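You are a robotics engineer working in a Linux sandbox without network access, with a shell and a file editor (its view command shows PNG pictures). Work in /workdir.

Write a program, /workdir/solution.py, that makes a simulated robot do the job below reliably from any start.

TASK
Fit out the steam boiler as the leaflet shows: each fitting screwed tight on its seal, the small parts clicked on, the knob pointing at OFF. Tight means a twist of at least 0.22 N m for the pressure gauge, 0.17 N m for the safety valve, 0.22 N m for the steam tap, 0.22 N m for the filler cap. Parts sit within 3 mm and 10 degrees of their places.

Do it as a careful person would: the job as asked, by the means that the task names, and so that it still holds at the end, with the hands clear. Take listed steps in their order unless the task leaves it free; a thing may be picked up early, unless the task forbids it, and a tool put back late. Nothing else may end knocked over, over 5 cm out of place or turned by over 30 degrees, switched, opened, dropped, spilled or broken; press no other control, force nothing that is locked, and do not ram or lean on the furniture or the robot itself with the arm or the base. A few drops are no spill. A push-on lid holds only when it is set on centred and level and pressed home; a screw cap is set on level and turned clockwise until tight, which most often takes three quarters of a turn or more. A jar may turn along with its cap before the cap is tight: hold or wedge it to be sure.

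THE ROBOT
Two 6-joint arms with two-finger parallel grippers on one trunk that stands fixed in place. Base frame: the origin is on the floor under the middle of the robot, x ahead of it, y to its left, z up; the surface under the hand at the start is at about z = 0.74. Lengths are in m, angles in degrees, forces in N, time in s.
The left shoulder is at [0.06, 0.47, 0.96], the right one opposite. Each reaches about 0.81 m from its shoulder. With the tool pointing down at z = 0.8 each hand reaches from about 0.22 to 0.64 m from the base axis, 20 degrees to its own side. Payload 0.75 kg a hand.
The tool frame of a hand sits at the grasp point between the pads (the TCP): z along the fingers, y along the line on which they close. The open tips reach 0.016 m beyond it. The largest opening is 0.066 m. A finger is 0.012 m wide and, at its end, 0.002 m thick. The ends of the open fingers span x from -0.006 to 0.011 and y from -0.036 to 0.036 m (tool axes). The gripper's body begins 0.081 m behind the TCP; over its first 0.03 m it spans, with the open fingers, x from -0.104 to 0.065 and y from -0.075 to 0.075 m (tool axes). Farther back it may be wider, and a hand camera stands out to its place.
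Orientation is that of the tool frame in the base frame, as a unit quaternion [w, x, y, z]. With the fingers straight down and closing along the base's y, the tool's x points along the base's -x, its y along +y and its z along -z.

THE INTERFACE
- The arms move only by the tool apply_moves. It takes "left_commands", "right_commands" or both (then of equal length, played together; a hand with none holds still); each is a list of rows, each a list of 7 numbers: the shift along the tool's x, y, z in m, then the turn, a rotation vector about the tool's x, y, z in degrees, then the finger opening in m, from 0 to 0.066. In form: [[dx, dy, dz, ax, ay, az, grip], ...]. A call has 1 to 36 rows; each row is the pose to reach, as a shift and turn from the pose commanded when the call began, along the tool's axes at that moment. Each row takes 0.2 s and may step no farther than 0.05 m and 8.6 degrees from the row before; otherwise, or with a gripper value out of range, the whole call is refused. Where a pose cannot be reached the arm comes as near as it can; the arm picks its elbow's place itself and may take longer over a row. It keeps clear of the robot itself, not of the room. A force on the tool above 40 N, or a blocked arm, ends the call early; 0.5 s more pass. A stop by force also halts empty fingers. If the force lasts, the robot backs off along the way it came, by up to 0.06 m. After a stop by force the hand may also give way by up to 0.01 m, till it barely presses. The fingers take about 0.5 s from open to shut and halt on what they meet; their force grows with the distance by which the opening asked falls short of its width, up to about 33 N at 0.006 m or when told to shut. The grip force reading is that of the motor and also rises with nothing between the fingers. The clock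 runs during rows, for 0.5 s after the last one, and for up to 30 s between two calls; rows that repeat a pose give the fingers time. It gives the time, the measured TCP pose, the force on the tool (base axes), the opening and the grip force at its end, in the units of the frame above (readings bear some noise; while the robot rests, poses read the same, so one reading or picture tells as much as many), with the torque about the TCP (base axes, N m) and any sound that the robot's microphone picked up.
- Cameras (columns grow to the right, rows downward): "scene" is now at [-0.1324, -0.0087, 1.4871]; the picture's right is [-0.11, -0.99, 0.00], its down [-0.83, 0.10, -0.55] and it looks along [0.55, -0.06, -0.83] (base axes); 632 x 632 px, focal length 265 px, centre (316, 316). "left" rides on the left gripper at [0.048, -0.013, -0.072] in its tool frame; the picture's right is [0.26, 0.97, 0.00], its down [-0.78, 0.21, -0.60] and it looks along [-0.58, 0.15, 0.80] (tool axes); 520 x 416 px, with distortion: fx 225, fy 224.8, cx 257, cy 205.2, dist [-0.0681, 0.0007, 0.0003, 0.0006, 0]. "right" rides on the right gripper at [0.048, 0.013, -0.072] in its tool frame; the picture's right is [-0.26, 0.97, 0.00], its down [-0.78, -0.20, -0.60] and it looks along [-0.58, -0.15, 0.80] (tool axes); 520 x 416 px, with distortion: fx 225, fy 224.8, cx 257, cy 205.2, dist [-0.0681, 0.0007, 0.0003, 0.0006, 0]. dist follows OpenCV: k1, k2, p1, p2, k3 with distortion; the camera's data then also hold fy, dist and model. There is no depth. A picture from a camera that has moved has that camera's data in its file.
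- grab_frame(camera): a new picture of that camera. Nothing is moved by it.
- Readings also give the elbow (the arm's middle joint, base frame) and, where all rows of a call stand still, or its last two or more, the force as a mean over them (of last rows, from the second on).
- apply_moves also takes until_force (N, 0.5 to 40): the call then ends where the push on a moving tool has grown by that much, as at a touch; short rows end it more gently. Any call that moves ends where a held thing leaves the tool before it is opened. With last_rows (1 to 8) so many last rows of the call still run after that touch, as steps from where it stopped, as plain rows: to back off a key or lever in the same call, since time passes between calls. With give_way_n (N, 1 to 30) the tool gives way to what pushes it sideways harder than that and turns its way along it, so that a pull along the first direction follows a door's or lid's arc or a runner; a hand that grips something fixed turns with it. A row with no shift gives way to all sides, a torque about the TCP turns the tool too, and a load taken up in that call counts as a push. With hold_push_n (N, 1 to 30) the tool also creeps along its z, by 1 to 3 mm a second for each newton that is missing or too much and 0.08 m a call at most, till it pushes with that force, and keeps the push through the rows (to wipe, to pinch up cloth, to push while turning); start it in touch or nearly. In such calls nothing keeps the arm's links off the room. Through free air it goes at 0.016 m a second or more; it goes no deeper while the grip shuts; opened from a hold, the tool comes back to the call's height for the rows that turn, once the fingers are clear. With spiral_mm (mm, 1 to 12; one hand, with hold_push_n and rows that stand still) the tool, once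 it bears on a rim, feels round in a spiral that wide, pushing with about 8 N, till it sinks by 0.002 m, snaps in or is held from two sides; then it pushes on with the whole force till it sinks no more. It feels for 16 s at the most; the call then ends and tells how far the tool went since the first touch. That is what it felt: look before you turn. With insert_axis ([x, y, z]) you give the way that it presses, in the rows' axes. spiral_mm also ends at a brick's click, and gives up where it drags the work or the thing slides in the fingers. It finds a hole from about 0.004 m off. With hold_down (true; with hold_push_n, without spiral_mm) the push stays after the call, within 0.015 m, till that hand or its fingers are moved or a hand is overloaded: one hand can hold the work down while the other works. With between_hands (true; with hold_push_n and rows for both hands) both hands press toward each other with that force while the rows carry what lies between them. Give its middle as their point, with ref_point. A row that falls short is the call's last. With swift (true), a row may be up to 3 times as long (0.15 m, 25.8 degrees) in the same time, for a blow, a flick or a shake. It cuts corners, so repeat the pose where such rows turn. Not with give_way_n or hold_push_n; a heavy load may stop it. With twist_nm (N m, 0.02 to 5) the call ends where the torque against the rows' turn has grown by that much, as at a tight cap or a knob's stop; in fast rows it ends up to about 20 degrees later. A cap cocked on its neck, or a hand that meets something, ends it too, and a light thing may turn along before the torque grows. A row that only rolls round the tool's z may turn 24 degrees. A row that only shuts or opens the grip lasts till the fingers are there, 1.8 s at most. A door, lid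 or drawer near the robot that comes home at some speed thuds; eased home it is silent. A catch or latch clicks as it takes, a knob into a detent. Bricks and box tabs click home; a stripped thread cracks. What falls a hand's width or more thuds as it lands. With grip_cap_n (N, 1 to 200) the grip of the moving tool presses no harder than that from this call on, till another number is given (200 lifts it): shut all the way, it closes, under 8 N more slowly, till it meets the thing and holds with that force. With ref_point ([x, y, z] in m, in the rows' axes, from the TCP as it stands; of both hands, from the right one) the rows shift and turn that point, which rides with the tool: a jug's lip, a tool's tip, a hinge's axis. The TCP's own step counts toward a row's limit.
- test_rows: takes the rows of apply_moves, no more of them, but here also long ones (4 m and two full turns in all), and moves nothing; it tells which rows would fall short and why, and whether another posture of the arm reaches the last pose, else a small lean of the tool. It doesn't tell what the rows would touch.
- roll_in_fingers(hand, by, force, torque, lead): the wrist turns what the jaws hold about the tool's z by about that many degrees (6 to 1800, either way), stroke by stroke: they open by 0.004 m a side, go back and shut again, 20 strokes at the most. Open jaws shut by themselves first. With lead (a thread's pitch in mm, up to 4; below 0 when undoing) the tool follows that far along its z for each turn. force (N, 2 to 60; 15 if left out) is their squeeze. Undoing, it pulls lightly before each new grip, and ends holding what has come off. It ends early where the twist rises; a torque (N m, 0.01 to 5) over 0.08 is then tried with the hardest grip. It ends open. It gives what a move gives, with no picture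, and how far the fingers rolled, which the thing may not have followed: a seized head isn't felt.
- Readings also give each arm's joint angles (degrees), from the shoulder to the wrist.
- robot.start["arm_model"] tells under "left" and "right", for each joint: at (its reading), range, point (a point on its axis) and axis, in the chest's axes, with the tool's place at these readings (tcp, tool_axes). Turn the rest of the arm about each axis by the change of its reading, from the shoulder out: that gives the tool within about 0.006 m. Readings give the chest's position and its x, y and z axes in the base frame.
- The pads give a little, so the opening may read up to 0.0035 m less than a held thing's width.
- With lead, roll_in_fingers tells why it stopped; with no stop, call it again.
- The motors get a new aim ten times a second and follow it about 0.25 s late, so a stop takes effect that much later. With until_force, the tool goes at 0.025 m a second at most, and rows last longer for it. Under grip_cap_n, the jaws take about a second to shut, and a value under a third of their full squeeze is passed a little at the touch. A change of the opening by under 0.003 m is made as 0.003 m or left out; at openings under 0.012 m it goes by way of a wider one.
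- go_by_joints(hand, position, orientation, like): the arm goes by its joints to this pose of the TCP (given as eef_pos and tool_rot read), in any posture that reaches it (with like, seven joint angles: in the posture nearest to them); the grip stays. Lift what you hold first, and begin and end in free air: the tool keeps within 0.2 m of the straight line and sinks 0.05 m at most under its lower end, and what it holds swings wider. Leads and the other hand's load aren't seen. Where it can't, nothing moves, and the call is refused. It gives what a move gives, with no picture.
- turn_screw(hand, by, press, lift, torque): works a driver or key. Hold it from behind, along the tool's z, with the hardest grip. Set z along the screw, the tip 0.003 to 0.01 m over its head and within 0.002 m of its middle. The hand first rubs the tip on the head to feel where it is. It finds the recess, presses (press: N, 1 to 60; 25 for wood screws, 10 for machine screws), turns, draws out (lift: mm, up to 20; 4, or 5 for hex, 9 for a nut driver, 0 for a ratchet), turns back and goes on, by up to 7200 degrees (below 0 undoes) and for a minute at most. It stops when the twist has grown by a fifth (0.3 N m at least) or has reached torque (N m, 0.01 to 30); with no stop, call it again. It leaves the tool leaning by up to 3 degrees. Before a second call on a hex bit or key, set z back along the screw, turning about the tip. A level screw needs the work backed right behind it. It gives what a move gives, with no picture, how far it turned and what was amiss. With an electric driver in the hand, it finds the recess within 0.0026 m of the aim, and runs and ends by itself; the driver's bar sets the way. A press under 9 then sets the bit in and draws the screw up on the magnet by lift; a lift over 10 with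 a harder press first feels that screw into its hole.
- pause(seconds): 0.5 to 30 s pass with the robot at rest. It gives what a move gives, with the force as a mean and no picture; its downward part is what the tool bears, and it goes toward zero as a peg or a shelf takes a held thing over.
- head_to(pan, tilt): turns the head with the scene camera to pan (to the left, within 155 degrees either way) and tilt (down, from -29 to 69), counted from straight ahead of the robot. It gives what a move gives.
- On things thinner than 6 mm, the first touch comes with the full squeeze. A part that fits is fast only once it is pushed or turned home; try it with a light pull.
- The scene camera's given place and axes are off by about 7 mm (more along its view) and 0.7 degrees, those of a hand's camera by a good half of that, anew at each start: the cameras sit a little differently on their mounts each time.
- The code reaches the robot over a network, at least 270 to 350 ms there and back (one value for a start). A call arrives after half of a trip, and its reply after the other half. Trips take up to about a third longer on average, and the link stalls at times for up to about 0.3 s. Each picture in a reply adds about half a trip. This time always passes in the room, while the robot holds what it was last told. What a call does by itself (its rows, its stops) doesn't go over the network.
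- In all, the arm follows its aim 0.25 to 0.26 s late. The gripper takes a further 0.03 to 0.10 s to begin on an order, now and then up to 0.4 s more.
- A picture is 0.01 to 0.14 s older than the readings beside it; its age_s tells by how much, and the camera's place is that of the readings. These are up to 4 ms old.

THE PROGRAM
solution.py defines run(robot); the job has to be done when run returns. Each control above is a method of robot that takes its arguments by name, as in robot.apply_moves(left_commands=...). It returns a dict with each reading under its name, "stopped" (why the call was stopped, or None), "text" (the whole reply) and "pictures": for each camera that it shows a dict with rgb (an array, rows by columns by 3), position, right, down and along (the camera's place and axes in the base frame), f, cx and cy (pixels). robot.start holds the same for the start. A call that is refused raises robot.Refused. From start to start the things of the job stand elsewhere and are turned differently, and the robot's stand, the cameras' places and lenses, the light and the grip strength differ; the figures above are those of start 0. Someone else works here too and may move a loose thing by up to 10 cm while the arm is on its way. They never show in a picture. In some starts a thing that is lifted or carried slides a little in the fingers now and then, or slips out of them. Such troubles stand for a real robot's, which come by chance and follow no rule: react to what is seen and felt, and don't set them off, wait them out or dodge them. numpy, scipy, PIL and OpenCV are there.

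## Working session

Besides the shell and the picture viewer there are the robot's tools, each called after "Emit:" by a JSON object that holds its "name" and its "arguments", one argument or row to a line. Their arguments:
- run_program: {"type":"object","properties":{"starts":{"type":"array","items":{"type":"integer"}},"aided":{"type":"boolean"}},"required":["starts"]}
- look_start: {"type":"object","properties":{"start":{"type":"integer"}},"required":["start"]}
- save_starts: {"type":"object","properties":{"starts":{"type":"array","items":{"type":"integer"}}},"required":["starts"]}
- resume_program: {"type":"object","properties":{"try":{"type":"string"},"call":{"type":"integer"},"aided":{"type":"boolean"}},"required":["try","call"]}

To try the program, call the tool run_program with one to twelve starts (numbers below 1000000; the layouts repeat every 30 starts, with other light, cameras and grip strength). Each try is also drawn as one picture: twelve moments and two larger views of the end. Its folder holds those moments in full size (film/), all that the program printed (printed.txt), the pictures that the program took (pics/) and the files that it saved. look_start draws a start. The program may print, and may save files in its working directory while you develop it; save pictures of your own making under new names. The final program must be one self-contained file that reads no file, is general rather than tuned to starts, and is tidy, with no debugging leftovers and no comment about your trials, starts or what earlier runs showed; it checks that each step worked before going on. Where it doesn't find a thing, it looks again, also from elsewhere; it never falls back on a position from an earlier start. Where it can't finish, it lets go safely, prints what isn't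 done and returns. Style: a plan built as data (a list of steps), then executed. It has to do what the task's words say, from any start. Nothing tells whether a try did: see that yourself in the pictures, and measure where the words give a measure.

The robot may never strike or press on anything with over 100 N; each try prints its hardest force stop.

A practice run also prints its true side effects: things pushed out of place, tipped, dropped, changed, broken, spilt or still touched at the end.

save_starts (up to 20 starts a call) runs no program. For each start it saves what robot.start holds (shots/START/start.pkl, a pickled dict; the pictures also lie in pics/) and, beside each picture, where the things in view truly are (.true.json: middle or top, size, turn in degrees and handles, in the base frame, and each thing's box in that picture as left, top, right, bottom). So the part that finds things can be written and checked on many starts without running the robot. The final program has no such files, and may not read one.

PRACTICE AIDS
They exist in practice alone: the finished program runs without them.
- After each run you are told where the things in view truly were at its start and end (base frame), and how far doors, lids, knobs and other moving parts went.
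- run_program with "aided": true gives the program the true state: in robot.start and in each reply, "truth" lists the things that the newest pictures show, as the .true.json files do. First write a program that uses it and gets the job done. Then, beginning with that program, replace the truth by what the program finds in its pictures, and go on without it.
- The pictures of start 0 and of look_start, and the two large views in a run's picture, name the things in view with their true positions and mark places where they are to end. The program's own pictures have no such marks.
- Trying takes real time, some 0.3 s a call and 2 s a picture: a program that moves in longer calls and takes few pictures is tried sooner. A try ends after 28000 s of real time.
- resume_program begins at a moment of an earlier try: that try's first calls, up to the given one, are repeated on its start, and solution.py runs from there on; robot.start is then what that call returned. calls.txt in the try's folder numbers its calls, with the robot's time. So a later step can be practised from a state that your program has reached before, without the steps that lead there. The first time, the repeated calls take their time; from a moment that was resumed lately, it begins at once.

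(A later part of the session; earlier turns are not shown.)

```bash
cd /workdir; cat src/c_space.py src/d_solids.py src/f_things.py
```

```text
# ---------------------------------------------------------------------------- free space

TABLE = 0.74


class Bulk:
    """A box or an upright cylinder in its own frame, for keeping clear of."""

    def __init__(self, T, half, round_=False):
        self.T, self.half, self.round = T, np.asarray(half, float), round_
        self.back, self.radius = inverse(T), norm(half)

    def moved(self, T):
        return Bulk(T @ self.T, self.half, self.round)

    def distance(self, points):
        d = np.abs(points @ self.back[:3, :3].T + self.back[:3, 3])
        if self.round:
            d = np.stack([np.hypot(d[..., 0], d[..., 1]), d[..., 2]], -1)
        d -= self.half[-d.shape[-1]:]
        return norm(np.maximum(d, 0), axis=-1) + np.minimum(d.max(-1), 0)

    def surface(self):
        """Points spread over the outside."""
        heights = np.linspace(-1, 1, int(self.half[2] / 0.006) + 2)
        angles = np.radians(np.arange(0, 360, 30))
        ring = np.c_[np.cos(angles), np.sin(angles)] if self.round else \
            np.array([(1, 1), (1, -1), (-1, 1), (-1, -1)])
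        return apply(self.T, np.array([[x, y, z] for z in heights for x, y in ring]) * self.half)


def post(radius, low, high, at=(0, 0)):
    """A cylinder from sizes in mm."""
    return Bulk(shift(at[0] * MM, at[1] * MM, (low + high) / 2 * MM),
                np.array([radius, radius, (high - low) / 2]) * MM, True)


def slab(x, y, z):
    """A box from its spans in mm."""
    spans = np.array([x, y, z]) * MM
    return Bulk(pose(spans.mean(1)), np.diff(spans)[:, 0] / 2)


def finger_section(z):
    """The spans of a finger at z along the tool: across it, and outward from the half opening (mm)."""
    return [np.interp(z, [-55, 16], ends) for ends in ((-26.4, -0.65), (23.35, 9.17), (7.13, 0), (32.9, 1.93))]


def gripper_balls():
    """Balls (x, y, z, radius in mm) that cover one finger, and those that cover the rest of the hand."""
    finger = []
    for z in (16, 11, 5, -2, -10, -19, -29, -40, -52, -66):
        low, high, inner, outer = finger_section(z)
        high = 29 if z < -45 else high
        finger += [(x, y, z, (16 - z) * 0.04) for x in np.linspace(low, high, 3)
                   for y in ((inner, outer) if z > -15 else (inner, (inner + outer) / 2, outer))]
    body = [(x, y, -97, 19) for x in (-16, 16) for y in np.linspace(-62, 62, 7)]
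    body += [(55, y, -88, 18) for y in (-14, 14)] + [(38, 0, -97, 16)]
    body += [(x, y, z, 14) for x, z in ((-96, -110), (-78, -119), (-50, -118)) for y in (-10, 10)]
    body += [(x, y, z, 5) for x, z in ((-100, -96), (-83, -104), (-65, -112), (-109, -116)) for y in (-20, -7, 7, 20)]
    body += [(0, 0, z, 48) for z in (-145, -180, -215)]
    return np.array(finger) * MM, np.array(body) * MM


FINGER_BALLS, BODY_BALLS = gripper_balls()


def hand_balls(width):
    finger = FINGER_BALLS + [0, width / 2, 0, 0]
    return np.vstack([finger, finger * [1, -1, 1, 1], BODY_BALLS])


def clearance(tools, balls, bulks, enough=0.03):
    """For each tool pose, the least gap between the balls that ride on it and the table or a bulk."""
    tools = tools.reshape(-1, 4, 4)
    points = apply(tools, balls[:, :3])
    points[..., 2] += 2.5 * MM * (balls[:, 2] > 0.004)  # fingertips may come right down on what is below them
    gaps = np.minimum((points[..., 2] - TABLE - balls[:, 3]).min(1), enough)
    coarse = apply(tools, np.array([(0, 0, -0.02), (0, 0, -0.13)]))
    reach = [np.max((norm(balls[:, :3] - (0, 0, z), axis=1) + balls[:, 3])[part], initial=0) + enough
             for z, part in ((-0.02, balls[:, 2] > -0.06), (-0.13, balls[:, 2] <= -0.06))]
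    for bulk in bulks:
        near = (bulk.distance(coarse) < reach).any(1) & (gaps > -0.004)
        if near.any():
            gaps[near] = np.minimum(gaps[near], (bulk.distance(points[near]) - balls[:, 3]).min(1))
    return gaps


def joint_line(a, b):
    count = int(np.max(np.abs(b - a) * [1, 1, 0.8, 0.3, 0.35, 0.2]) / 1.5) + 2
    return np.linspace(a, b, count)


def lifted(arm, q, height):
    """The joint angles that put the tool that much higher, and nearer to the shoulder if need be."""
    T = arm.tool_at(q)
    inward = unit((SHOULDER[arm.side] - T[:3, 3]) * [1, 1, 0])
    options = arm.joints_for(np.array([pose(UP * height + inward * d) @ T for d in np.arange(0, 0.16, 0.005)]))
    return next((option for option in options if slack(option) > -4), q)


def route(arm, start, goal, balls, bulks, margin=0.025):
    """A joint path that keeps a margin, less only where it leaves its start and nears its goal."""
    ends = arm.tool_at(np.array([start, goal]))
    end_gaps = clearance(ends, balls, bulks)

    def line_is_free(a, b):
        T = arm.tool_at(joint_line(a, b))
        wanted = [gap_ - 0.002 + 0.2 * norm(T[:, :3, 3] - end[:3, 3], axis=1) for gap_, end in zip(end_gaps, ends)]
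        return np.all(clearance(T, balls, bulks) >= np.minimum(margin, np.minimum(*wanted)))

    heights = (0, 0.04, 0.08, 0.13, 0.19, 0.26)
    leaving, nearing = ([q if h == 0 else lifted(arm, q, h) for h in heights] for q in (start, goal))
    ways = [[start, leaving[i], nearing[j], goal] for i in range(6) for j in range(6)]
    ways.sort(key=lambda way: sum(len(joint_line(a, b)) for a, b in zip(way, way[1:])))
    rng = np.random.default_rng(0)
    for _ in range(40):
        via = (start + goal) / 2 + rng.normal(size=6) * [20, 12, 15, 20, 15, 20] + [0, -25, 10, 0, 0, 0]
        ways.append([start, leaving[rng.integers(4)], np.clip(via, LOWEST, HIGHEST), nearing[rng.integers(4)], goal])
    checked = {}
    for way in ways:
        for a, b in zip(way, way[1:]):
            key = a.tobytes() + b.tobytes()
            if key not in checked:
                checked[key] = line_is_free(a, b)
            if not checked[key]:
                break
        else:
            return np.vstack([start] + [joint_line(a, b)[1:] for a, b in zip(way, way[1:])])
    return None


# ---------------------------------------------------------------------------- shapes, as cameras see them

RED, GREEN, BLUE, BRASS, STEEL, GREY, BLACK, WHITE, PALE, WOOD, VAGUE, HOLE, NOTHING = range(13)


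class Solid:
    """A convex body of one material, lofted through rings of corner points."""

    def __init__(self, rings, material):
        a = np.asarray(rings, float)
        b = np.roll(a, -1, 1)
        count, sides = a.shape[:2]
        self.material, self.rings, self.corners = material, a, a.reshape(-1, 3)
        self.centre = self.corners.mean(0)
        self.radius = norm(self.corners - self.centre, axis=1).max()
        caps = [np.cross(a[i], b[i]).sum(0) for i in (0, -1)]
        normals = unit(np.vstack([np.cross(b[1:] - a[:-1], a[1:] - b[:-1]).reshape(-1, 3), caps]))
        on_face = np.vstack([((a[1:] + b[:-1]) / 2).reshape(-1, 3), a[0, 0], a[-1, 0]])
        self.normals = normals * np.sign(((on_face - self.centre) * normals).sum(1))[:, None]
        self.offsets = (self.normals * on_face).sum(1)
        walls = np.arange((count - 1) * sides).reshape(count - 1, sides)
        bands = np.vstack([np.full(sides, walls.size), walls, np.full(sides, walls.size + 1)])
        self.start = np.vstack([a.reshape(-1, 3), a[:-1].reshape(-1, 3)])
        self.end = np.vstack([b.reshape(-1, 3), a[1:].reshape(-1, 3)])
        self.faces = np.c_[np.r_[bands[:-1].ravel(), walls.ravel()],
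                           np.r_[bands[1:].ravel(), np.roll(walls, 1, 1).ravel()]]

    def moved(self, T):
        return Solid(apply(T, self.rings), self.material)

    def hit(self, eye, rays):
        """Distance along each unit ray to this solid, infinite where the ray misses it."""
        slope = rays @ self.normals.T + 1e-12
        t = (self.offsets - self.normals @ eye) / slope
        enter = np.where(slope < 0, t, -np.inf).max(1)
        leave = np.where(slope > 0, t, np.inf).min(1)
        return np.where((enter < leave) & (enter > 0), enter, np.inf)

    def outline(self, eye):
        """Start, end and outward direction of the edges that bound this solid as seen from the eye."""
        front = self.normals @ eye > self.offsets
        edges = front[self.faces[:, 0]] != front[self.faces[:, 1]]
        return self.start[edges], self.end[edges], self.normals[self.faces[edges]].sum(1)


def lathe(material, profile, at=(0, 0), sides=24, phase=0.0, frame=None):
    """A turned solid from (radius, height) pairs in mm; with few sides, a prism."""
    angles = np.radians(phase + np.arange(sides) * 360 / sides)
    grow = 1 + 3.3 / sides ** 2 if sides > 10 else 1.0
    rings = np.array([np.c_[at[0] + r * grow * np.cos(angles), at[1] + r * grow * np.sin(angles),
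                            np.full(sides, z)] for r, z in profile]) * MM
    return Solid(rings if frame is None else apply(frame, rings), material)


def drum(material, radius, low, high, chamfer=0.0, **placing):
    top = [(radius, high - chamfer), (radius - chamfer, high)] if chamfer else [(radius, high)]
    return lathe(material, [(radius, low)] + top, **placing)


def loft(material, *sections):
    """A solid through rectangles, each given as (x span, y span, height) in mm."""
    return Solid(np.array([[(x[0], y[0], z), (x[1], y[0], z), (x[1], y[1], z), (x[0], y[1], z)]
                           for x, y, z in sections]) * MM, material)


def block(material, x, y, z):
    return loft(material, (x, y, z[0]), (x, y, z[1]))


def ring(material, inner, outer, height, pieces=18):
    """The pieces of a flat ring, from sizes in mm."""
    angles = np.linspace(0, 2 * np.pi, pieces + 1)
    spokes = np.c_[np.cos(angles), np.sin(angles), 0 * angles] * (1 + 3.3 / pieces ** 2)
    return [Solid((np.array([inner * a, outer * a, outer * b, inner * b]) + [[[0, 0, 0]], [[0, 0, height]]]) * MM,
                  material) for a, b in zip(spokes, spokes[1:])]


def within_cone(centres, radii, rays):
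    """Which balls each ray from the origin passes through: one row for a ball."""
    along = np.maximum(centres @ rays.T, 0)
    return (centres ** 2).sum(-1)[..., None] - along ** 2 < np.square(radii)[..., None]


class Shape:
    """Solids that move as one."""

    def __init__(self, *solids):
        self.solids = solids
        self.centres = np.array([solid.centre for solid in solids])
        self.radii = np.array([solid.radius for solid in solids])
        self.corners = np.vstack([solid.corners for solid in solids])
        self.centre = (self.corners.min(0) + self.corners.max(0)) / 2
        self.radius = norm(self.corners - self.centre, axis=1).max()

    def squashed(self, across, squash):
        """This shape, which is a ring's, made that much narrower along a direction."""
        spokes = [unit(solid.rings * [1, 1, 0]) for solid in self.solids]
        return Shape(*(Solid(solid.rings + squash * out * (0.5 - (out @ across)[..., None] ** 2), solid.material)
                       for solid, out in zip(self.solids, spokes)))

    @cached_property
    def skin(self):
        """Points spread evenly over the open faces, with their normals and materials; the length
        of a normal is the point's weight, which makes small patches of a colour count for more."""
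        rng, samples = np.random.default_rng(0), []
        hulls = [ConvexHull(solid.corners) for solid in self.solids]
        density = 300 / sum(hull.area for hull in hulls)
        for solid, hull in zip(self.solids, hulls):
            a, b, c = np.moveaxis(solid.corners[hull.simplices], 1, 0)
            areas = np.cumsum(norm(np.cross(b - a, c - a), axis=1)) / 2 * density
            faces = np.searchsorted(areas, np.arange(rng.random(), areas[-1]))
            points = np.einsum('nk,nkd->nd', rng.dirichlet([1, 1, 1], len(faces)), solid.corners[hull.simplices[faces]])
            samples.append(np.c_[points, hull.equations[faces, :3], np.full(len(faces), solid.material)])
        samples = np.vstack(samples)
        outside = samples[:, :3] + 0.02 * MM * samples[:, 3:6]
        buried = np.any([(outside @ solid.normals.T < solid.offsets).all(1) for solid in self.solids], 0)
        samples = samples[~buried & (samples[:, 6] < VAGUE)]
        materials = samples[:, 6].astype(int)
        return samples[:, :3], samples[:, 3:6] / np.sqrt(np.bincount(materials)[materials, None] + 3), materials


def cast(bodies, rays):
    """Distance and material of what each ray meets first; bodies are (shape, pose in the camera's frame)."""
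    distance, material = np.full(len(rays), np.inf), np.full(len(rays), NOTHING)
    for shape, T in bodies:
        near = np.flatnonzero(within_cone(apply(T, shape.centre), shape.radius, rays))
        if not len(near):
            continue
        eye, local = -T[:3, 3] @ T[:3, :3], rays[near] @ T[:3, :3]
        for solid, passes in zip(shape.solids, within_cone(shape.centres - eye, shape.radii, local)):
            if passes.any():
                t, which = solid.hit(eye, local[passes]), near[passes]
                closer = t < distance[which]
                distance[which[closer]], material[which[closer]] = t[closer], solid.material
    return distance, material


# ---------------------------------------------------------------------------- the things of the job
# Sizes are in mm. A part's frame lies at its lower end, z along its axis; the boiler's on its top face.

BOILER_HEIGHT = 0.100
STUDS = {'GAUGE': (100, 13.6, 4.8, 2.2), 'SAFETY': (0, 15.15, 6.45, 3.75), 'STEAM': (-100, 16.85, 8.2, 5.4)}
SITES = {'WATER': (-36, 100), 'OUTLET': (-36, -105), 'red post': (-10, 30), 'green post': (-56, 30),
         'knob pin': (-39, -35), **{name: (56, stud[0]) for name, stud in STUDS.items()}}


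def boiler_marks():
    solids = []
    for y, hexagon, radius, bore in STUDS.values():
        solids += [drum(BRASS, hexagon, 0, 4.6, at=(56, y), sides=6), drum(BRASS, radius, 4.6, 22.8, 0.65, at=(56, y)),
                   drum(HOLE, bore, 22.8, 22.85, at=(56, y), sides=14)]
    for site, colour, disc, radius in (('red post', RED, 11.9, 4.7), ('green post', GREEN, 13.4, 6.3)):
        solids += [drum(colour, disc, 0, 0.3, at=SITES[site]), drum(WHITE, radius, 0.3, 8.6, 0.65, at=SITES[site])]
    water, outlet = {'at': SITES['WATER'], 'sides': 32}, {'at': SITES['OUTLET']}
    return solids + [drum(BRASS, 25.9, 0, 4.6, **water), drum(BRASS, 19.25, 4.6, 30.8, 0.65, **water),
                     drum(BLACK, 14.15, 30.8, 30.85, **water), drum(STEEL, 2.85, 0, 11.8, 0.65, at=SITES['knob pin']),
                     drum(STEEL, 10.9, 0, 20, **outlet), drum(HOLE, 5.05, 20, 20.05, **outlet)]


BOILER_BOX = loft(GREY, ((-88, 98), (-145.6, 145.6), -86), ((-88, 98), (-145.6, 145.6), -3.4),
                  ((-84.6, 94.6), (-142.2, 142.2), 0))
BOILER_CASE = Shape(BOILER_BOX)
BOILER_MARKS = Shape(*boiler_marks())
BOILER = Shape(BOILER_BOX, *BOILER_MARKS.solids)
BOILER_FOOT = Shape(block(BLACK, (-91, 101), (-149, 149), (-100, -74)), block(GREY, (-7, 17), (-172, 172), (-100, -94)))
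BOILER_BULKS = [slab((-90, 100), (-148, 148), (-100, 0)), slab((-7, 17), (-172, 172), (-100, -93)),
                post(26, 0, 4.6, SITES['WATER']), post(19.3, 0, 31, SITES['WATER']), post(11, 0, 20, SITES['OUTLET']),
                post(4.7, 0, 8.6, SITES['red post']), post(6.3, 0, 8.6, SITES['green post']),
                post(2.9, 0, 12, SITES['knob pin'])]
for y_, hexagon_, radius_, _ in STUDS.values():
    BOILER_BULKS += [post(hexagon_, 0, 4.6, (56, y_)), post(radius_, 0, 23, (56, y_))]

LEAFLET = Shape(block(WHITE, (0, 3), (-210, 210), (0, 306)).moved(rot('y', 30)))
LEAFLET_BULK = slab((-4, 40), (-220, 220), (0, 315)).moved(rot('y', 30))
TABLE_TOP = slab((-212, 400), (-650, 650), (-200, 100))
OFF_TABLE = Shape(block(GREY, (-3000, -212), (-3000, 3000), (-110, -100)),
                  *(block(GREY, (-212, 3000), (650 * s, 3000 * s), (-110, -100)) for s in (1, -1)))
ROOM_BULKS = [slab((-300, 190), (-900, 900), (700, 850))] + [post(100, 740, 1020, (60, y)) for y in (-470, 470)]

FINGER = [Shape(loft(BLACK, ((-26.4, 23.35), (7.13 * s, 32.9 * s), -55), ((-0.65, 9.17), (0, 1.93 * s), 16)))
          for s in (1, -1)]
KNUCKLE = [Shape(drum(BLACK, 13, 7.5 * s, 31 * s, sides=16, frame=shift(0.0166, 0, -0.0511) @ rot('x', -90)),
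                 block(BLACK, (-25, 28), (7.5 * s, 32 * s), (-85, -55))) for s in (1, -1)]


AZIMUTHS = np.arange(0, 360, 15)
LEANS = np.arange(-142.5, 143, 7.5)
HALF_TIP = 4.9


class Hold:
    """A way to put the fingertips on a thing: how low on its axis they come (how high, from its lower end), how
    wide it is between them, how far past the axis they reach, the step between the azimuths at which they fit,
    and how far beside the axis they meet. With no depth, their lowest corners stand on the thing. A loose hold
    shuts only to that width, and names the most force with which the thing still comes off its peg."""

    def __init__(self, low, width, depth=5.5, step=15, aside=0, leans=(0, 135), loose=0, high=99):
        self.low, self.width, self.loose = low * MM, width * MM, loose
        self.middle = np.array([0, 0, max(low + 4, 2)]) * MM
        sine, cosine = np.sin(np.radians(LEANS)), np.cos(np.radians(LEANS))
        dip = depth * np.abs(cosine) + HALF_TIP * np.abs(sine) * (depth > 0)
        self.points = TIP + np.c_[HALF_TIP * np.sign(LEANS) * (depth == 0), 0 * sine, 0 * sine - depth] * MM
        heights = np.where(np.abs(LEANS) > 90, np.minimum(low + dip, high - dip), low + dip)
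        self.tools = shift(z=heights[:, None] * MM) @ rot('z', AZIMUTHS) @ shift(y=aside * MM) \
            @ (rot('y', 180 - LEANS) @ shift(*-self.points.T))[:, None]
        self.fits = (np.abs(LEANS) == np.clip(np.abs(LEANS), *leans))[:, None] & (AZIMUTHS % step == 0)
        self.any_spin, self.widest = step == 15, 2 * (aside - 1.5) * MM if aside else WIDE

    def opening(self, play):
        return min(self.widest, self.width + 2 * play)


class Thing:
    """Something on the table: how it looks, the room it takes, and how a hand may take it."""

    def __init__(self, name, colour, solids, bulks, tilts=(0,), period=0, holds=(), squeeze=30):
        self.name, self.colour, self.shape, self.bulks, self.holds = name, colour, Shape(*solids), bulks, holds
        self.tilts = tilts            # of its axis, in the poses in which it can rest; the usual one first
        self.period = period          # its look repeats after this turn about its axis; 0 if it is round
        self.squeeze = squeeze        # N, with which it is carried
        self.whole = self.shape       # what it looks like with all that it carries at the start
        self.middle = self.patch(colour)
        self.clues = [colour] + [BRASS] * (colour == PALE)  # a dial may face away, and then its foot shows
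        self.height = self.shape.corners[:, 2].max()
        self.haunts = []              # poses in which it is looked for first
        self.T, self.fitted, self.jammed, self.clicked = None, False, False, False
        self.misses, self.turned, self.tried = 0, 0, []
        if name not in PEG_SEATS:
            for hold in holds:
                gaps = clearance(shift(z=2) @ hold.tools, hand_balls(hold.opening(0.002)),
                                 [bulk.moved(shift(z=2)) for bulk in bulks])
                hold.fits &= gaps.reshape(hold.fits.shape) > 0

    def patch(self, colour):
        """The point on its axis round which it has this colour."""
        return UP * self.shape.skin[0][self.shape.skin[2] == colour, 2].mean()

    @property
    def centre(self):
        return apply(self.T, self.middle)

    def resting(self, tilt, x, y, floor):
        """Its pose when it rests at that tilt with its middle over x, y."""
        T = max(rot('y', tilt) @ rot('z', np.arange(0, 360, 30)) @ pose(-self.middle), key=self.lowest)
        return shift(x, y, floor - self.lowest(T)) @ T

    def surface(self, T):
        """Points on its outside at pose T, as balls of no size."""
        points = np.vstack([bulk.moved(T).surface() for bulk in self.bulks])
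        return np.c_[points, np.zeros(len(points))]

    def lowest(self, T):
        return apply(T, self.shape.corners)[:, 2].min()


def seal(name, colour, inner, outer, past, force):
    """A ring is cradled between fingertips that reach past it, or taken by its wall where it lies flat."""
    holds = [Hold(-past, 2 * outer - 2.1, past + 2, leans=(0, 60), loose=force),
             Hold(1.4, 6.5, 3, aside=(outer + inner - 1) / 2, leans=(0, 55))]
    return Thing(name, colour, ring(colour, inner, outer, 4), [post(outer, 0, 4)], holds=holds, squeeze=20)


def lens(name, colour, radius):
    return Thing(name, colour, [drum(colour, radius, 0, 17, 0.8)], [post(radius, 0, 17)], (0, 90, 180),
                 holds=[Hold(6, 2 * radius, high=15)])


SEAL_PEGS = {'black seal': ((-35, -35), 18.2), 'green seal': ((35, -35), 7.7), 'blue seal': ((35, 40), 4.0),
             'red seal': ((-35, 40), 5.7)}
PEG_SEATS = {name: shift(x * MM, y * MM, 0.022) for name, ((x, y), _) in SEAL_PEGS.items()}
FITTING_PEGS = [((40, 38), 18), ((-39, 39), 7.5), ((-39, -45), 4.5), ((40, -45), 6)]
RAKES = ('safety valve', 'steam tap')  # their last hold is the one for raking
SPOUT = shift(z=0.03) @ rot('y', 90)


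def make_things():
    """Everything that lies about, in the order in which it is best looked for."""
    board = block(WOOD, (-80, 80), (-80, 80), (0, 10))
    pegs = [solid for at, radius in SEAL_PEGS.values()
            for solid in (drum(WOOD, radius + 3.7, 10, 22, at=at), drum(WOOD, radius, 22, 27.6, at=at))]
    lobes = [drum(RED, 6.4, 0, 16, at=rot('z', a)[:2, 0] * 13.6, sides=14) for a in range(0, 360, 60)]
    things = [
        Thing('seal board', WOOD, [board] + pegs, [slab((-80, 80), (-80, 80), (0, 10))]
              + [bulk for at, radius in SEAL_PEGS.values()
                 for bulk in (post(radius + 3.7, 10, 22, at), post(radius, 22, 27.6, at))], period=360),
        Thing('fitting board', WOOD, [board] + [drum(VAGUE, radius, 10, 20, at=at) for at, radius in FITTING_PEGS],
              [slab((-80, 80), (-80, 80), (0, 10))] + [post(radius, 10, 20, at) for at, radius in FITTING_PEGS],
              period=360),
        Thing('stopper stand', WOOD, [drum(WOOD, 22, 0, 20), drum(HOLE, 5, 20, 20.05)], [post(22, 0, 20)]),
        seal('black seal', BLACK, 19.8, 25.8, 8.5, 1.6), seal('green seal', GREEN, 9.05, 15.05, 8.5, 1.6),
        seal('red seal', RED, 7.25, 13.35, 4, 24), seal('blue seal', BLUE, 5.55, 11.75, 4, 24),
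        Thing('filler cap', BLACK, [drum(BLACK, 24.6, 0, 46, 0.8, sides=32)], [post(25, 0, 46)], (0, 90, 180),
              holds=[Hold(30, 49.6, 7, high=34)]),
        Thing('pressure gauge', PALE,
              [drum(BRASS, 11.5, 0, 22, sides=6, phase=30), drum(BRASS, 8.5, 22, 27.5),
               drum(VAGUE, 24.75, 27.5, 45, 1.6, sides=32), drum(PALE, 22.4, 45, 45.05, sides=32)],
              [post(11.5, 0, 27.5), post(24.8, 27.5, 45)], (0, 63, 90, 180), 60, [Hold(31, 49.5, high=43)]),
        Thing('strainer', STEEL,
              [drum(STEEL, 12.5, 0, 22), drum(STEEL, 18, 22, 24, sides=32), block(STEEL, (-7, 7), (-2.5, 2.5), (24, 38))],
              [post(12.5, 0, 22), post(18, 22, 24), slab((-7, 7), (-2.5, 2.5), (24, 38))], (0, 80), 180,
              [Hold(27.5, 5, 4.5, 180), Hold(6, 25)]),
        Thing('red handwheel', RED, [drum(RED, 20, 0, 16, sides=6)] + lobes, [post(19, 0, 16)], (0, 90, 180), 60,
              [Hold(4, 38, high=14)]),
        Thing('safety valve', BRASS,
              [drum(BRASS, 13, 0, 18, sides=6, phase=30), drum(BRASS, 10.45, 18, 30.1),
               lathe(BRASS, [(12.5, 30.1), (12.5, 53.8), (6.3, 57)]), drum(RED, 3, 57, 62, sides=14),
               drum(RED, 6.55, 62, 66), drum(HOLE, 6.8, -0.05, 0)],
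              [post(12.7, 0, 54), post(6.6, 54, 66)], (89, 0), 60,
              [Hold(40, 25), Hold(31, 25), Hold(1, 27, leans=(135, 150), high=11)]),
        Thing('steam tap', BRASS,
              [drum(BRASS, 14.75, 0, 18, sides=6, phase=30), drum(BRASS, 12.15, 18, 45.9, 0.65),
               drum(STEEL, 2.8, 45.9, 57.5, 0.7, sides=14), drum(HOLE, 8.4, -0.05, 0),
               lathe(BRASS, [(5.1, 10), (5.2, 20), (4, 25.8)], sides=14, frame=SPOUT)],
              [post(14.5, 0, 18), post(12.2, 18, 46), post(3, 46, 58), post(5.5, 0, 26).moved(SPOUT)], (95, 0), 360,
              [Hold(37.5, 24.3), Hold(1, 30, leans=(135, 150), high=11)]),
        Thing('heat knob', BLACK,
              [drum(BLACK, 16.4, 0, 20, 0.9), block(WHITE, (0.8, 15.1), (-2.15, 2.15), (20, 20.1))],
              [post(16.4, 0, 20)], (0, 90, 180), 360, [Hold(7, 32.8, high=17)]),
        Thing('blue stopper', BLUE, [lathe(STEEL, [(3.2, 0), (4.2, 1), (4.2, 16.2)]), drum(BLUE, 10, 16.2, 36, 0.7)],
              [post(4.2, 0, 16), post(10, 16, 36)], (91, 180), holds=[Hold(23, 20, high=33)]),
        lens('green lens', GREEN, 10), lens('red lens', RED, 8.5)]
    things = {thing.name: thing for thing in things}
    things['seal board'].whole = Shape(board, *pegs, *(solid.moved(seat) for name, seat in PEG_SEATS.items()
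                                                       for solid in things[name].shape.solids))
    return things
```

```bash
cd /workdir; cat src/g_world.py src/h_moves.py
```

```text
# ---------------------------------------------------------------------------- what is known of the scene

# The unknowns of the calibration, with their usual sizes: for each arm its joint offsets, its camera's
# mount and its footing; then the height and tilt of the robot's stand, and the boiler's shift and turn.
ARM_DOUBT = [1.0, 0.6, 0.6, 3.0, 2.0, 3.5] + [3.5 * MM] * 3 + [0.35] * 3 + [1.5 * MM] * 3 + [0.15] * 2
DOUBT = np.diag(ARM_DOUBT * 2 + [2 * MM, 0.3, 0.3, 0.012, 0.012, 1.2]) ** 2
OWN = {'left': slice(0, 17), 'right': slice(17, 34)}
CELL = 0.004
FAINT, LIKELY, SURE = 0.26, 0.38, 0.72
GRID = np.stack(np.meshgrid(np.arange(0.235, 0.83, CELL), np.arange(-0.66, 0.66, CELL), indexing='ij'), -1)


def from_above(side, point, tilt=0.0, azimuth=0.0, roll=0.0):
    """A tool pose pointing down at a point, leaning outward from the shoulder or by an azimuth from that."""
    outward = heading(np.asarray(point) - SHOULDER[side])
    return shift(*np.moveaxis(point, -1, 0)) @ rot('z', outward + azimuth) @ rot('y', 180 - tilt) @ rot('z', roll)


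def on_peg(thing, T):
    return thing.name in PEG_SEATS and abs(T[2, 3] - TABLE - PEG_SEATS[thing.name][2, 3]) < 0.006


class World:
    """The arms' true joint angles, the boiler's place and the things' places, all worked out from pictures."""

    def __init__(self, robot):
        self.robot = robot
        self.arms = {}
        self.arms.update({side: Arm(robot, side, self.arms) for side in SIDES})
        self.things = make_things()
        self.rng = np.random.default_rng(0)
        self.errors, self.doubt = np.zeros(len(DOUBT)), DOUBT
        self.first_views, self.last_views = {}, {}
        self.boiler_guess = self.leaflet = None

    # The calibration

    def mount(self, side, errors):
        return nudge(nominal_mount(side), errors[..., OWN[side]][..., 6:12])

    def stand(self, side, errors):
        zero = 0 * errors[..., :1]
        footing = nudge(np.eye(4), np.concatenate([errors[..., OWN[side]][..., 12:], zero], -1), SHOULDER[side])
        whole = np.concatenate([zero, zero, errors[..., 34:37], zero], -1)
        return nudge(np.eye(4), whole, np.array([0.45, 0, TABLE])) @ footing

    def camera(self, view, errors=None):
        errors = self.errors if errors is None else errors
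        tool = forward(view.side, view.read + errors[..., OWN[view.side]][..., :6])
        return self.stand(view.side, errors) @ tool @ self.mount(view.side, errors)

    def boiler_at(self, errors):
        return shift(errors[..., 37], errors[..., 38]) @ self.boiler_guess @ rot('z', errors[..., 39])

    @property
    def boiler(self):
        return self.boiler_at(self.errors)

    def adopt(self, errors, doubt):
        self.errors, self.doubt = errors, doubt
        for side, arm in self.arms.items():
            arm.offset, arm.mount, arm.stand = errors[OWN[side]][:6], self.mount(side, errors), self.stand(side, errors)

    def calibrate(self, targets, search_with=(), least=0.25):
        """Updates the calibration from (view, shape, place, others), if the pictures bear the fit out."""
        targets = [(view, shape, lambda x, place=place: place(self.errors + x), others)
                   for view, shape, place, others in targets]
        start, reaches = None, (3, 2, 2)
        if search_with:
            backdrops = [Backdrop(view, others) for view, _, _, others in targets]
            seeds = self.rng.multivariate_normal(0 * self.errors, 0.6 * self.doubt, 500)
            start, _ = search(lambda x: np.mean([backdrop.overlap(shape, target[2](x)) for backdrop, target, shapes
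                                                 in zip(backdrops, targets, search_with) for shape in shapes], 0),
                              0.3 * self.doubt, seeds, rounds=10)
            reaches = (9, 7, 5, 4, 3, 2, 2)
        x, doubt, outlines = fit(targets, self.doubt, start, reaches)
        trusted = bool(agreement(outlines) > least and sum(outline.support for outline in outlines) > 40)
        if trusted:
            self.adopt(self.errors + x, doubt)
        return trusted

    def finger_targets(self, view):
        return [(view, finger, lambda errors, s=s: inverse(self.mount(view.side, errors)) @ shift(y=s * view.width / 2),
                 self.hand_bodies(view)[2:]) for finger, s in zip(FINGER, (1, -1))]

    def boiler_target(self, view):
        others = [body for body in self.bodies(view) if body[0] is not BOILER]
        return view, BOILER, lambda errors: inverse(self.camera(view, errors)) @ self.boiler_at(errors), others

    def calibrate_mount(self, view):
        """Fits the camera's mount to the open fingers in its picture."""
        self.first_views[view.side] = view
        self.calibrate(self.finger_targets(view), [[finger] for finger in FINGER])

    def calibrate_on_boiler(self, view, searching=False):
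        view.shows_boiler = self.calibrate([self.boiler_target(view)], [[BOILER, BOILER_MARKS]] * searching)
        return view.shows_boiler

    def calibrate_afresh(self, views):
        """Solves for the whole calibration from all these views at once."""
        targets = [self.boiler_target(view) for view in views if view.shows_boiler]
        targets += [target for view in views for target in self.finger_targets(view)]
        errors, doubt, _ = fit(targets, DOUBT, self.errors, (4, 3, 2, 2))
        self.adopt(errors, doubt)

    def find_fixtures(self, picture):
        """A first place for the boiler, and the leaflet's, from a picture of the head camera."""
        view = View(picture)
        back = inverse(pose(picture['position'], np.array([picture['right'], picture['down'], picture['along']]).T))
        backdrop = Backdrop(view, [])

        def place(x, height):
            return shift(x[..., 0], x[..., 1], height + x[..., 2]) @ rot('z', x[..., 3])

        def locate(shapes, xs, ys, height, turn_doubt):
            seeds = np.array([(x, y, 0, 0) for x in xs for y in ys])
            doubt = np.diag([0.008, 0.008, 0.005, turn_doubt]) ** 2
            x, score = search(lambda x: np.mean([backdrop.overlap(shape, back @ place(x, height))
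                                                 for shape in shapes], 0), doubt, seeds)
            x += fit([(view, shapes[0], lambda dx: back @ place(x + dx, height), [])], doubt)[0]
            return place(x * [1, 1, 0, 1], height), score

        across = np.arange(-0.2, 0.21, 0.012)
        boiler, score = locate([BOILER, BOILER_MARKS], np.arange(0.36, 0.61, 0.012), across, TABLE + BOILER_HEIGHT, 1)
        self.boiler_guess = pose(boiler[:3, 3])
        self.leaflet = locate([LEAFLET], np.arange(0.64, 0.79, 0.02), across[::2], TABLE, 4)[0]
        return score > 0.25

    # What stands where

    def placed(self, without=()):
        held = [arm.held for arm in self.arms.values()]
        return [thing for thing in self.things.values()
                if thing.T is not None and thing not in without and thing not in held]

    def bulks(self, without=()):
        bulks = ROOM_BULKS + [LEAFLET_BULK.moved(self.leaflet)] + [bulk.moved(self.boiler) for bulk in BOILER_BULKS]
        return bulks + [bulk.moved(thing.T) for thing in self.placed(without) for bulk in thing.bulks]

    def hand_bodies(self, view, without=()):
        back = inverse(self.arms[view.side].mount)
        load = [] if view.held is None or view.held in without else [(view.held.shape, back @ view.in_hand)]
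        return [(shape, back @ shift(y=s * view.width / 2)) for pair in (FINGER, KNUCKLE)
                for shape, s in zip(pair, (1, -1))] + load

    def bodies(self, view, without=()):
        """All known bodies in the frame of a view's camera."""
        back = inverse(self.camera(view))
        standing = [(shape, self.boiler) for shape in (BOILER, BOILER_FOOT, OFF_TABLE)] + [(LEAFLET, self.leaflet)]
        standing += [(thing.shape, thing.T) for thing in self.placed(without)]
        return self.hand_bodies(view, without) + [(shape, back @ T) for shape, T in standing]

    def floor(self, xy):
        """The height of what a thing would rest on at these places."""
        supports = [bulk.moved(self.boiler) for bulk in BOILER_BULKS]
        supports += [bulk.moved(thing.T) for thing in self.placed() if thing.colour == WOOD for bulk in thing.bulks]
        height = np.full(xy.shape[:-1], TABLE)
        for bulk in supports:
            inside = bulk.distance(np.concatenate([xy, np.full(height.shape + (1,), bulk.T[2, 3])], -1)) < 0
            height = np.maximum(height, inside * (bulk.T[2, 3] + bulk.half[2]))
        return height

    # Looking

    def view_of(self, arm, picture):
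        view = View(picture)
        view.side, view.read, view.width = arm.side, arm.read, arm.width
        view.held, view.in_hand, view.window = arm.held, arm.in_hand, None
        self.last_views[arm.side] = view
        return view

    def look(self, arm):
        return self.view_of(arm, self.robot.grab_frame(camera=arm.side)['pictures'][arm.side])

    def sharpness(self, view, camera, points, distance):
        """From 0 to 1, how well a view from that pose would show each point, past the open or loaded fingers."""
        view = self.first_views[view.side] if view.held is None else view
        if view.window is None:
            clear = np.isinf(Backdrop(view, self.hand_bodies(view)).distance)
            view.window = cv2.erode(clear.astype(np.uint8), np.ones((7, 7) if view.held is None else (3, 3))) > 0
        local = apply(inverse(camera), points)
        pixels, far = view.project(local), norm(local, axis=1)
        shows = view.contains(pixels, 20) & (local[:, 2] > 0.6 * far) & view.window[view.cells(pixels, 4)]
        rays = unit(points - camera[:3, 3])
        for solid, T in ((BOILER_BOX, self.boiler), (LEAFLET.solids[0], self.leaflet)):
            shows &= solid.hit(apply(inverse(T), camera[:3, 3]), rays @ T[:3, :3]) > far
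        return shows * np.minimum(1, (distance / far) ** 2) * ramp(-rays[:, 2], 0.2, 0.65)

    def coverage(self, views, points, distance):
        return sum(self.sharpness(view, self.camera(view), points, distance) for view in views)

    def balls(self, arm):
        balls = hand_balls(max(arm.grip, arm.width))
        return balls if arm.held is None else np.vstack([balls, arm.held.surface(arm.in_hand) + [0, 0, 0, 0.002]])

    def vantage(self, arm, points, worth, distance, bulks, unlike=()):
        """How much of what is worth seeing a hand's camera can show, and from which joint angles;
        postures like those of the given views count less."""
        count, uniform = 2000, self.rng.uniform
        back = uniform(0.7, 1.25, count) * distance - 0.075
        tools = from_above(arm.side, points[self.rng.choice(len(points), count, p=worth / worth.sum())],
                           uniform(0, 55, count), uniform(-130, 130, count), uniform(-180, 180, count)) \
            @ shift(uniform(-0.05, 0.4, count) * back - 0.01, 0, -back)
        q = arm.joints_for(tools)
        usable = np.flatnonzero((slack(q) > 2) & (tools[:, 1, 3] * SIGN[arm.side] > -0.15))[:250]
        if len(usable):
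            usable = usable[clearance(tools[usable], self.balls(arm), bulks) > 0.022][:110]
        like = (self.first_views if arm.held is None else self.last_views)[arm.side]
        gains = np.array([worth @ self.sharpness(like, tools[i] @ arm.mount, points, distance) for i in usable])
        gains /= 1 + np.abs(q[usable] - arm.q).max(1) / 700
        for view in unlike:
            gains *= ramp(norm((q[usable] - view.read) * [2, 1.5, 1.5, 1, 1, 0.7], axis=1), 10, 130)
        return (gains.max(), q[usable[gains.argmax()]]) if len(gains) else (0.0, None)

    # Finding things

    def refine(self, thing, T, views, doubt, shape=None, reaches=(6, 5, 4, 3, 2, 2)):
        """The pose near T at which the thing's outline lies on the pictures' edges, and how well it does."""
        shape, centre = shape or thing.shape, thing.middle
        scenes = [(view, inverse(self.camera(view)), self.bodies(view, [thing])) for view in views]
        x, _, outlines = fit([(view, shape, lambda x, back=back: back @ vary(T, centre, x), others)
                              for view, back, others in scenes], np.diag(doubt) ** 2, reaches=reaches)
        return vary(T, centre, x), outlines

    def best_spin(self, thing, T, views, shape):
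        """T turned about its axis to where a spout, a mark or a corner shows."""
        spins = T @ rot('z', np.arange(0, thing.period or 1, 90 if thing.colour == WOOD else 15))
        lowest = np.array([thing.lowest(spin) for spin in spins])
        spins = spins[lowest > lowest.max() - 0.003]
        scenes = [(view, inverse(self.camera(view)), self.bodies(view, [thing])) for view in views]
        return T if len(spins) == 1 else max(spins, key=lambda spin: sum(
            Outline(view, shape, back @ spin, others, 3).support for view, back, others in scenes))

    def uneven(self, thing, T):
        under = apply(T, thing.middle)[:2] + thing.shape.radius * np.vstack([(0, 0), rot('z', AZIMUTHS)[:, :2, 0]])
        return thing.colour != WOOD and not on_peg(thing, T) and np.ptp(self.floor(under)) > 0.003

    def rest_doubt(self, thing, T, spread, swing):
        """How far a resting thing may be from T, in the order of vary(); on level ground its tilt is known."""
        uneven, lying = self.uneven(thing, T), abs(T[2, 2]) < 0.8
        tipping = 4 if uneven else 2 if lying else 0.3
        return np.array([spread, spread, (4 if uneven else 2) * MM, tipping, tipping, swing if lying else 0.1, 10])

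    def grounded(self, thing, T, rest):
        """T on the peg that it is close to, or else at the height of a resting pose if the ground is even."""
        board = self.things['seal board']
        if thing.name in PEG_SEATS and board.T is not None and norm(gap(board.T @ PEG_SEATS[thing.name], T)[:3]) < 0.012:
            return board.T @ PEG_SEATS[thing.name]
        return T if self.uneven(thing, T) else above(T, apply(rest, thing.middle)[2] - apply(T, thing.middle)[2])

    def sightings(self, thing, colour, backdrops):
        """The places where most views show a patch of one of the thing's colours."""
        height = apply(thing.resting(thing.tilts[0], 0, 0, 0), thing.patch(colour))[2]
        points = np.dstack([GRID, self.floor(GRID) + height])
        seen = weight = 0
        for backdrop in backdrops:
            local = apply(inverse(self.camera(backdrop.view)), points)
            shows, likeness = backdrop.evidence(local, colour)
            shows = shows / (norm(local, axis=-1) ** 2 + 0.05) * 0.1
            seen, weight = seen + shows * likeness, weight + shows
        size = 0.4 * thing.shape.radius / CELL
        near, wide = (cv2.GaussianBlur(seen / (weight + 0.15), (0, 0), size * k) for k in (1, 2.5))
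        response = near - 0.7 * wide
        peaks = (response == cv2.dilate(response, np.ones((2 * int(2 * size) + 3,) * 2))) & (response > 0.06)
        return GRID[peaks][np.argsort(-response[peaks])[:4]]

    def try_at(self, thing, T, backdrops, pivot=None):
        """The merit of the best pose for the thing resting about as at T, turned anyhow round a pivot, and that pose."""
        shape, tilt = thing.whole, angle_between(T[:3, 2], UP)
        probes = apply(T, shape.centre) + 0.6 * shape.radius * np.vstack([np.eye(3), -np.eye(3)[:2]])
        shown = [self.coverage([backdrop.view], probes, 0.1).mean() for backdrop in backdrops]
        backdrops = [backdrops[i] for i in np.argsort(shown)[::-1][:3] if shown[i] > 0.15 * max(shown)]
        if not backdrops:
            return 0.0, None
        views, lying = [backdrop.view for backdrop in backdrops], 20 < tilt < 160
        pivot = thing.middle if pivot is None else pivot
        backs = [inverse(self.camera(view)) for view in views]

        def overlap(poses):
            return np.mean([backdrop.overlap(shape, back @ poses) for backdrop, back in zip(backdrops, backs)], 0)

        yaws, spins = range(0, 360 if lying else 1, 20), range(0, thing.period or 1, 90 if lying else 15)
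        seeds = np.array([(0, 0, 0, 0, 0, yaw, spin) for yaw in yaws for spin in spins], float)
        doubt = self.rest_doubt(thing, T, 0.002 + 0.12 * shape.radius, 12)
        x, score = search(lambda x: overlap(vary(T, pivot, x)), np.diag(doubt) ** 2, seeds)
        best = (0.0, None)
        for flip in (0, 180)[:1 + lying]:
            if score > 0.1 and best[0] < SURE:
                found, _ = self.refine(thing, vary(T, pivot, x + flip * np.eye(7)[5]), views, doubt, shape, (6, 4))
                found = self.best_spin(thing, found, views, shape)
                found, outlines = self.refine(thing, found, views, doubt, shape, (4, 3, 2))
                merit = agreement(outlines) + 0.3 * overlap(found[None])[0] - 0.1 * (abs(tilt - thing.tilts[0]) > 20)
                best = max(best, (merit, self.grounded(thing, found, T)), key=lambda claim: claim[0])
        return best

    def claim(self, thing, backdrops):
        """The merit of the thing's likeliest pose in these views, and that pose."""
        board, best = self.things['seal board'], (0.0, None)
        pegs = [board.T @ PEG_SEATS[thing.name]] if thing.name in PEG_SEATS and board.T is not None else []
        starts = [(T, thing.middle) for T in pegs + thing.haunts]
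        for colour in thing.clues:
            places, patch = self.sightings(thing, colour, backdrops), thing.patch(colour)
            for tilt in thing.tilts:
                beside = apply(thing.resting(tilt, 0, 0, 0), patch)[:2]
                starts += [(thing.resting(tilt, *xy - beside, self.floor(xy)), patch) for xy in places]
        for T, pivot in starts:
            if best[0] < SURE:
                best = max(best, self.try_at(thing, T, backdrops, pivot), key=lambda found: found[0])
        return best

    def identify(self, views):
        """Places the things that are not yet placed: the wooden ones in turn, then whichever shows best."""
        missing = [thing for thing in self.things.values() if thing.T is None]
        for group in [[t] for t in missing if t.colour == WOOD] + [[t for t in missing if t.colour != WOOD]]:
            claims = {}
            while group:
                if len(claims) < len(group):
                    backdrops = [Backdrop(view, self.bodies(view)) for view in views]
                    claims.update({thing: self.claim(thing, backdrops) for thing in group if thing not in claims})
                winner = max(group, key=lambda thing: claims[thing][0])
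                if claims[winner][0] < LIKELY:
                    break
                winner.T = claims.pop(winner)[1]
                group.remove(winner)
                claims = {thing: (merit, T) for thing, (merit, T) in claims.items() if T is None or norm(
                    apply(T, thing.middle) - winner.centre) > 0.7 * (thing.shape.radius + winner.shape.radius)}

    def review(self, views):
        """Places anew whatever these views show not to be where it was, and what is missing."""
        gone = {}
        for thing in self.placed():
            if not thing.fitted and self.coverage(views, thing.centre[None], 0.2)[0] > 0.9:
                backdrops = [Backdrop(view, self.bodies(view, [thing])) for view in views]
                if self.try_at(thing, thing.T, backdrops)[0] < LIKELY:
                    gone[thing], thing.T = thing.T, None
        self.identify(views)
        for thing, T in gone.items():
            thing.T = T if thing.T is None else thing.T


# ---------------------------------------------------------------------------- getting about and looking round

TABLE_CLUTTER = slab((230, 900), (-700, 700), (740, 815))
BOILER_CLUTTER = slab((-90, 100), (-148, 148), (0, 45))
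SURVEY_POINTS = GRID[::7, ::7].reshape(-1, 2)


class Mover(World):
    """Moves one arm at a time, while the other waits aside."""

    def rest_posture(self, side):
        return solve(side, from_above(side, [0.30, 0.42 * SIGN[side], 1.06]))

    def go(self, arm, q, bulks=None):
        """Takes an arm to these joint angles by a free way."""
        for other in self.arms.values():
            if other is not arm and np.abs(other.q - self.rest_posture(other.side))[:3].max() > 12:
                self.travel(other, self.rest_posture(other.side), bulks)
        self.travel(arm, q, bulks)

    def travel(self, arm, q, bulks):
        bulks = self.bulks() if bulks is None else bulks
        if not arm.in_step:
            arm.jump(arm.q)
        for margin in (0.028, 0.015, 0.006):
            path = route(arm, arm.q, q, self.balls(arm), bulks, margin)
            if path is not None:
                break
        else:
            raise Trouble(f'no free way for the {arm.side} arm')
        arm.insist(arm.follow(path[1:], pace=0.9 if margin > 0.02 and not arm.cradling else 0.5))

    def sweep(self, arm, points, worth, views, distance, most, bulks):
        """Takes pictures of those points that the views so far show least, while that pays."""
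        arm.grip = WIDE if arm.held is None else arm.grip
        for _ in range(most if worth.any() else 0):
            wanted = worth * 0.3 ** self.coverage(views, points, distance)
            gain, q = self.vantage(arm, points, wanted, distance, bulks)
            if gain < 0.02 * worth.sum():
                return
            self.go(arm, q, bulks)
            views.append(self.look(arm))
            self.calibrate_on_boiler(views[-1])

    def field(self, side):
        """Points just over the table and the boiler, and how far each is this arm's to look at."""
        points = np.c_[SURVEY_POINTS, self.floor(SURVEY_POINTS) + 0.015]
        open_ = (norm(points - SHOULDER[side], axis=1) < 0.8) & (LEAFLET_BULK.moved(self.leaflet).distance(points) > 0.02)
        return points, open_ * ramp(points[:, 1] * SIGN[side], -0.08, 0.02) * ramp(np.abs(points[:, 1]), 0.7, 0.55)

    def survey(self):
        """Calibrates both arms on the boiler and finds what lies on the table."""
        views = [self.view_of(arm, self.robot.start['pictures'][side]) for side, arm in self.arms.items()]
        for view in views:
            self.calibrate_mount(view)
        for side, arm in self.arms.items():
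            arm.jump(self.rest_posture(side))
        if not self.find_fixtures(self.robot.grab_frame(camera='scene')['pictures']['scene']):
            raise Trouble('the boiler is not in sight')
        for view in views:
            self.calibrate_on_boiler(view, searching=True)
        for side, arm in self.arms.items():
            own = [view for view in views if view.side == side and view.shows_boiler]
            for distance in (0.3, 0.24, 0.22, 0.2, 0.2, 0.24, 0.24):
                if len(own) < 5:
                    marks, bulks = apply(self.boiler, BOILER_MARKS.centres), self.bulks() + [TABLE_CLUTTER]
                    self.go(arm, self.vantage(arm, marks + 0.005 * UP, np.ones(len(marks)), distance, bulks, own)[1], bulks)
                    views.append(self.look(arm))
                    own += [views[-1]] * self.calibrate_on_boiler(views[-1], searching=len(own) < 4)
            if len(own) < 4:
                raise Trouble(f'the {side} camera cannot make out the boiler')
            points, worth = self.field(side)
            self.sweep(arm, points, worth * (points[:, 2] < 0.8), views, 0.3, 7, bulks)
        self.calibrate_afresh(views)
        self.identify(views)
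        for arm in list(self.arms.values())[::-1] * 2:
            if any(thing.T is None for thing in self.things.values()):
                points, worth = self.field(arm.side)
                self.sweep(arm, points, worth * (points[:, 2] < 0.8), views, 0.2, 4, self.bulks() + [TABLE_CLUTTER])
                self.identify(views)

    def find(self, thing, places, views=()):
        """Looks for a thing in the given views, then in new ones: round the places where it may be, and farther and
        farther off."""
        bulks, views = self.bulks() + [TABLE_CLUTTER, BOILER_CLUTTER.moved(self.boiler)], list(views)
        thing.T = None
        if views:
            self.identify(views)
        arms = sorted(self.arms.values(), key=lambda arm: norm(places[-1] - SHOULDER[arm.side]))
        for radius, distance, most in ((0.06, 0.19, 3), (0.15, 0.22, 3), (0.3, 0.26, 4), (2, 0.26, 7), (2, 0.2, 8)):
            for arm in arms:
                if thing.T is not None:
                    return
                points, worth = self.field(arm.side)
                off, count = norm(points[:, None, :2] - np.array(places)[:, :2], axis=2).min(1), len(views)
                self.sweep(arm, points, worth * (off < radius), views, distance, most, bulks)
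                if len(views) > count:
                    self.review(views)
        if thing.T is None:
            raise Hopeless(f'the {thing.name} is nowhere to be seen')
```

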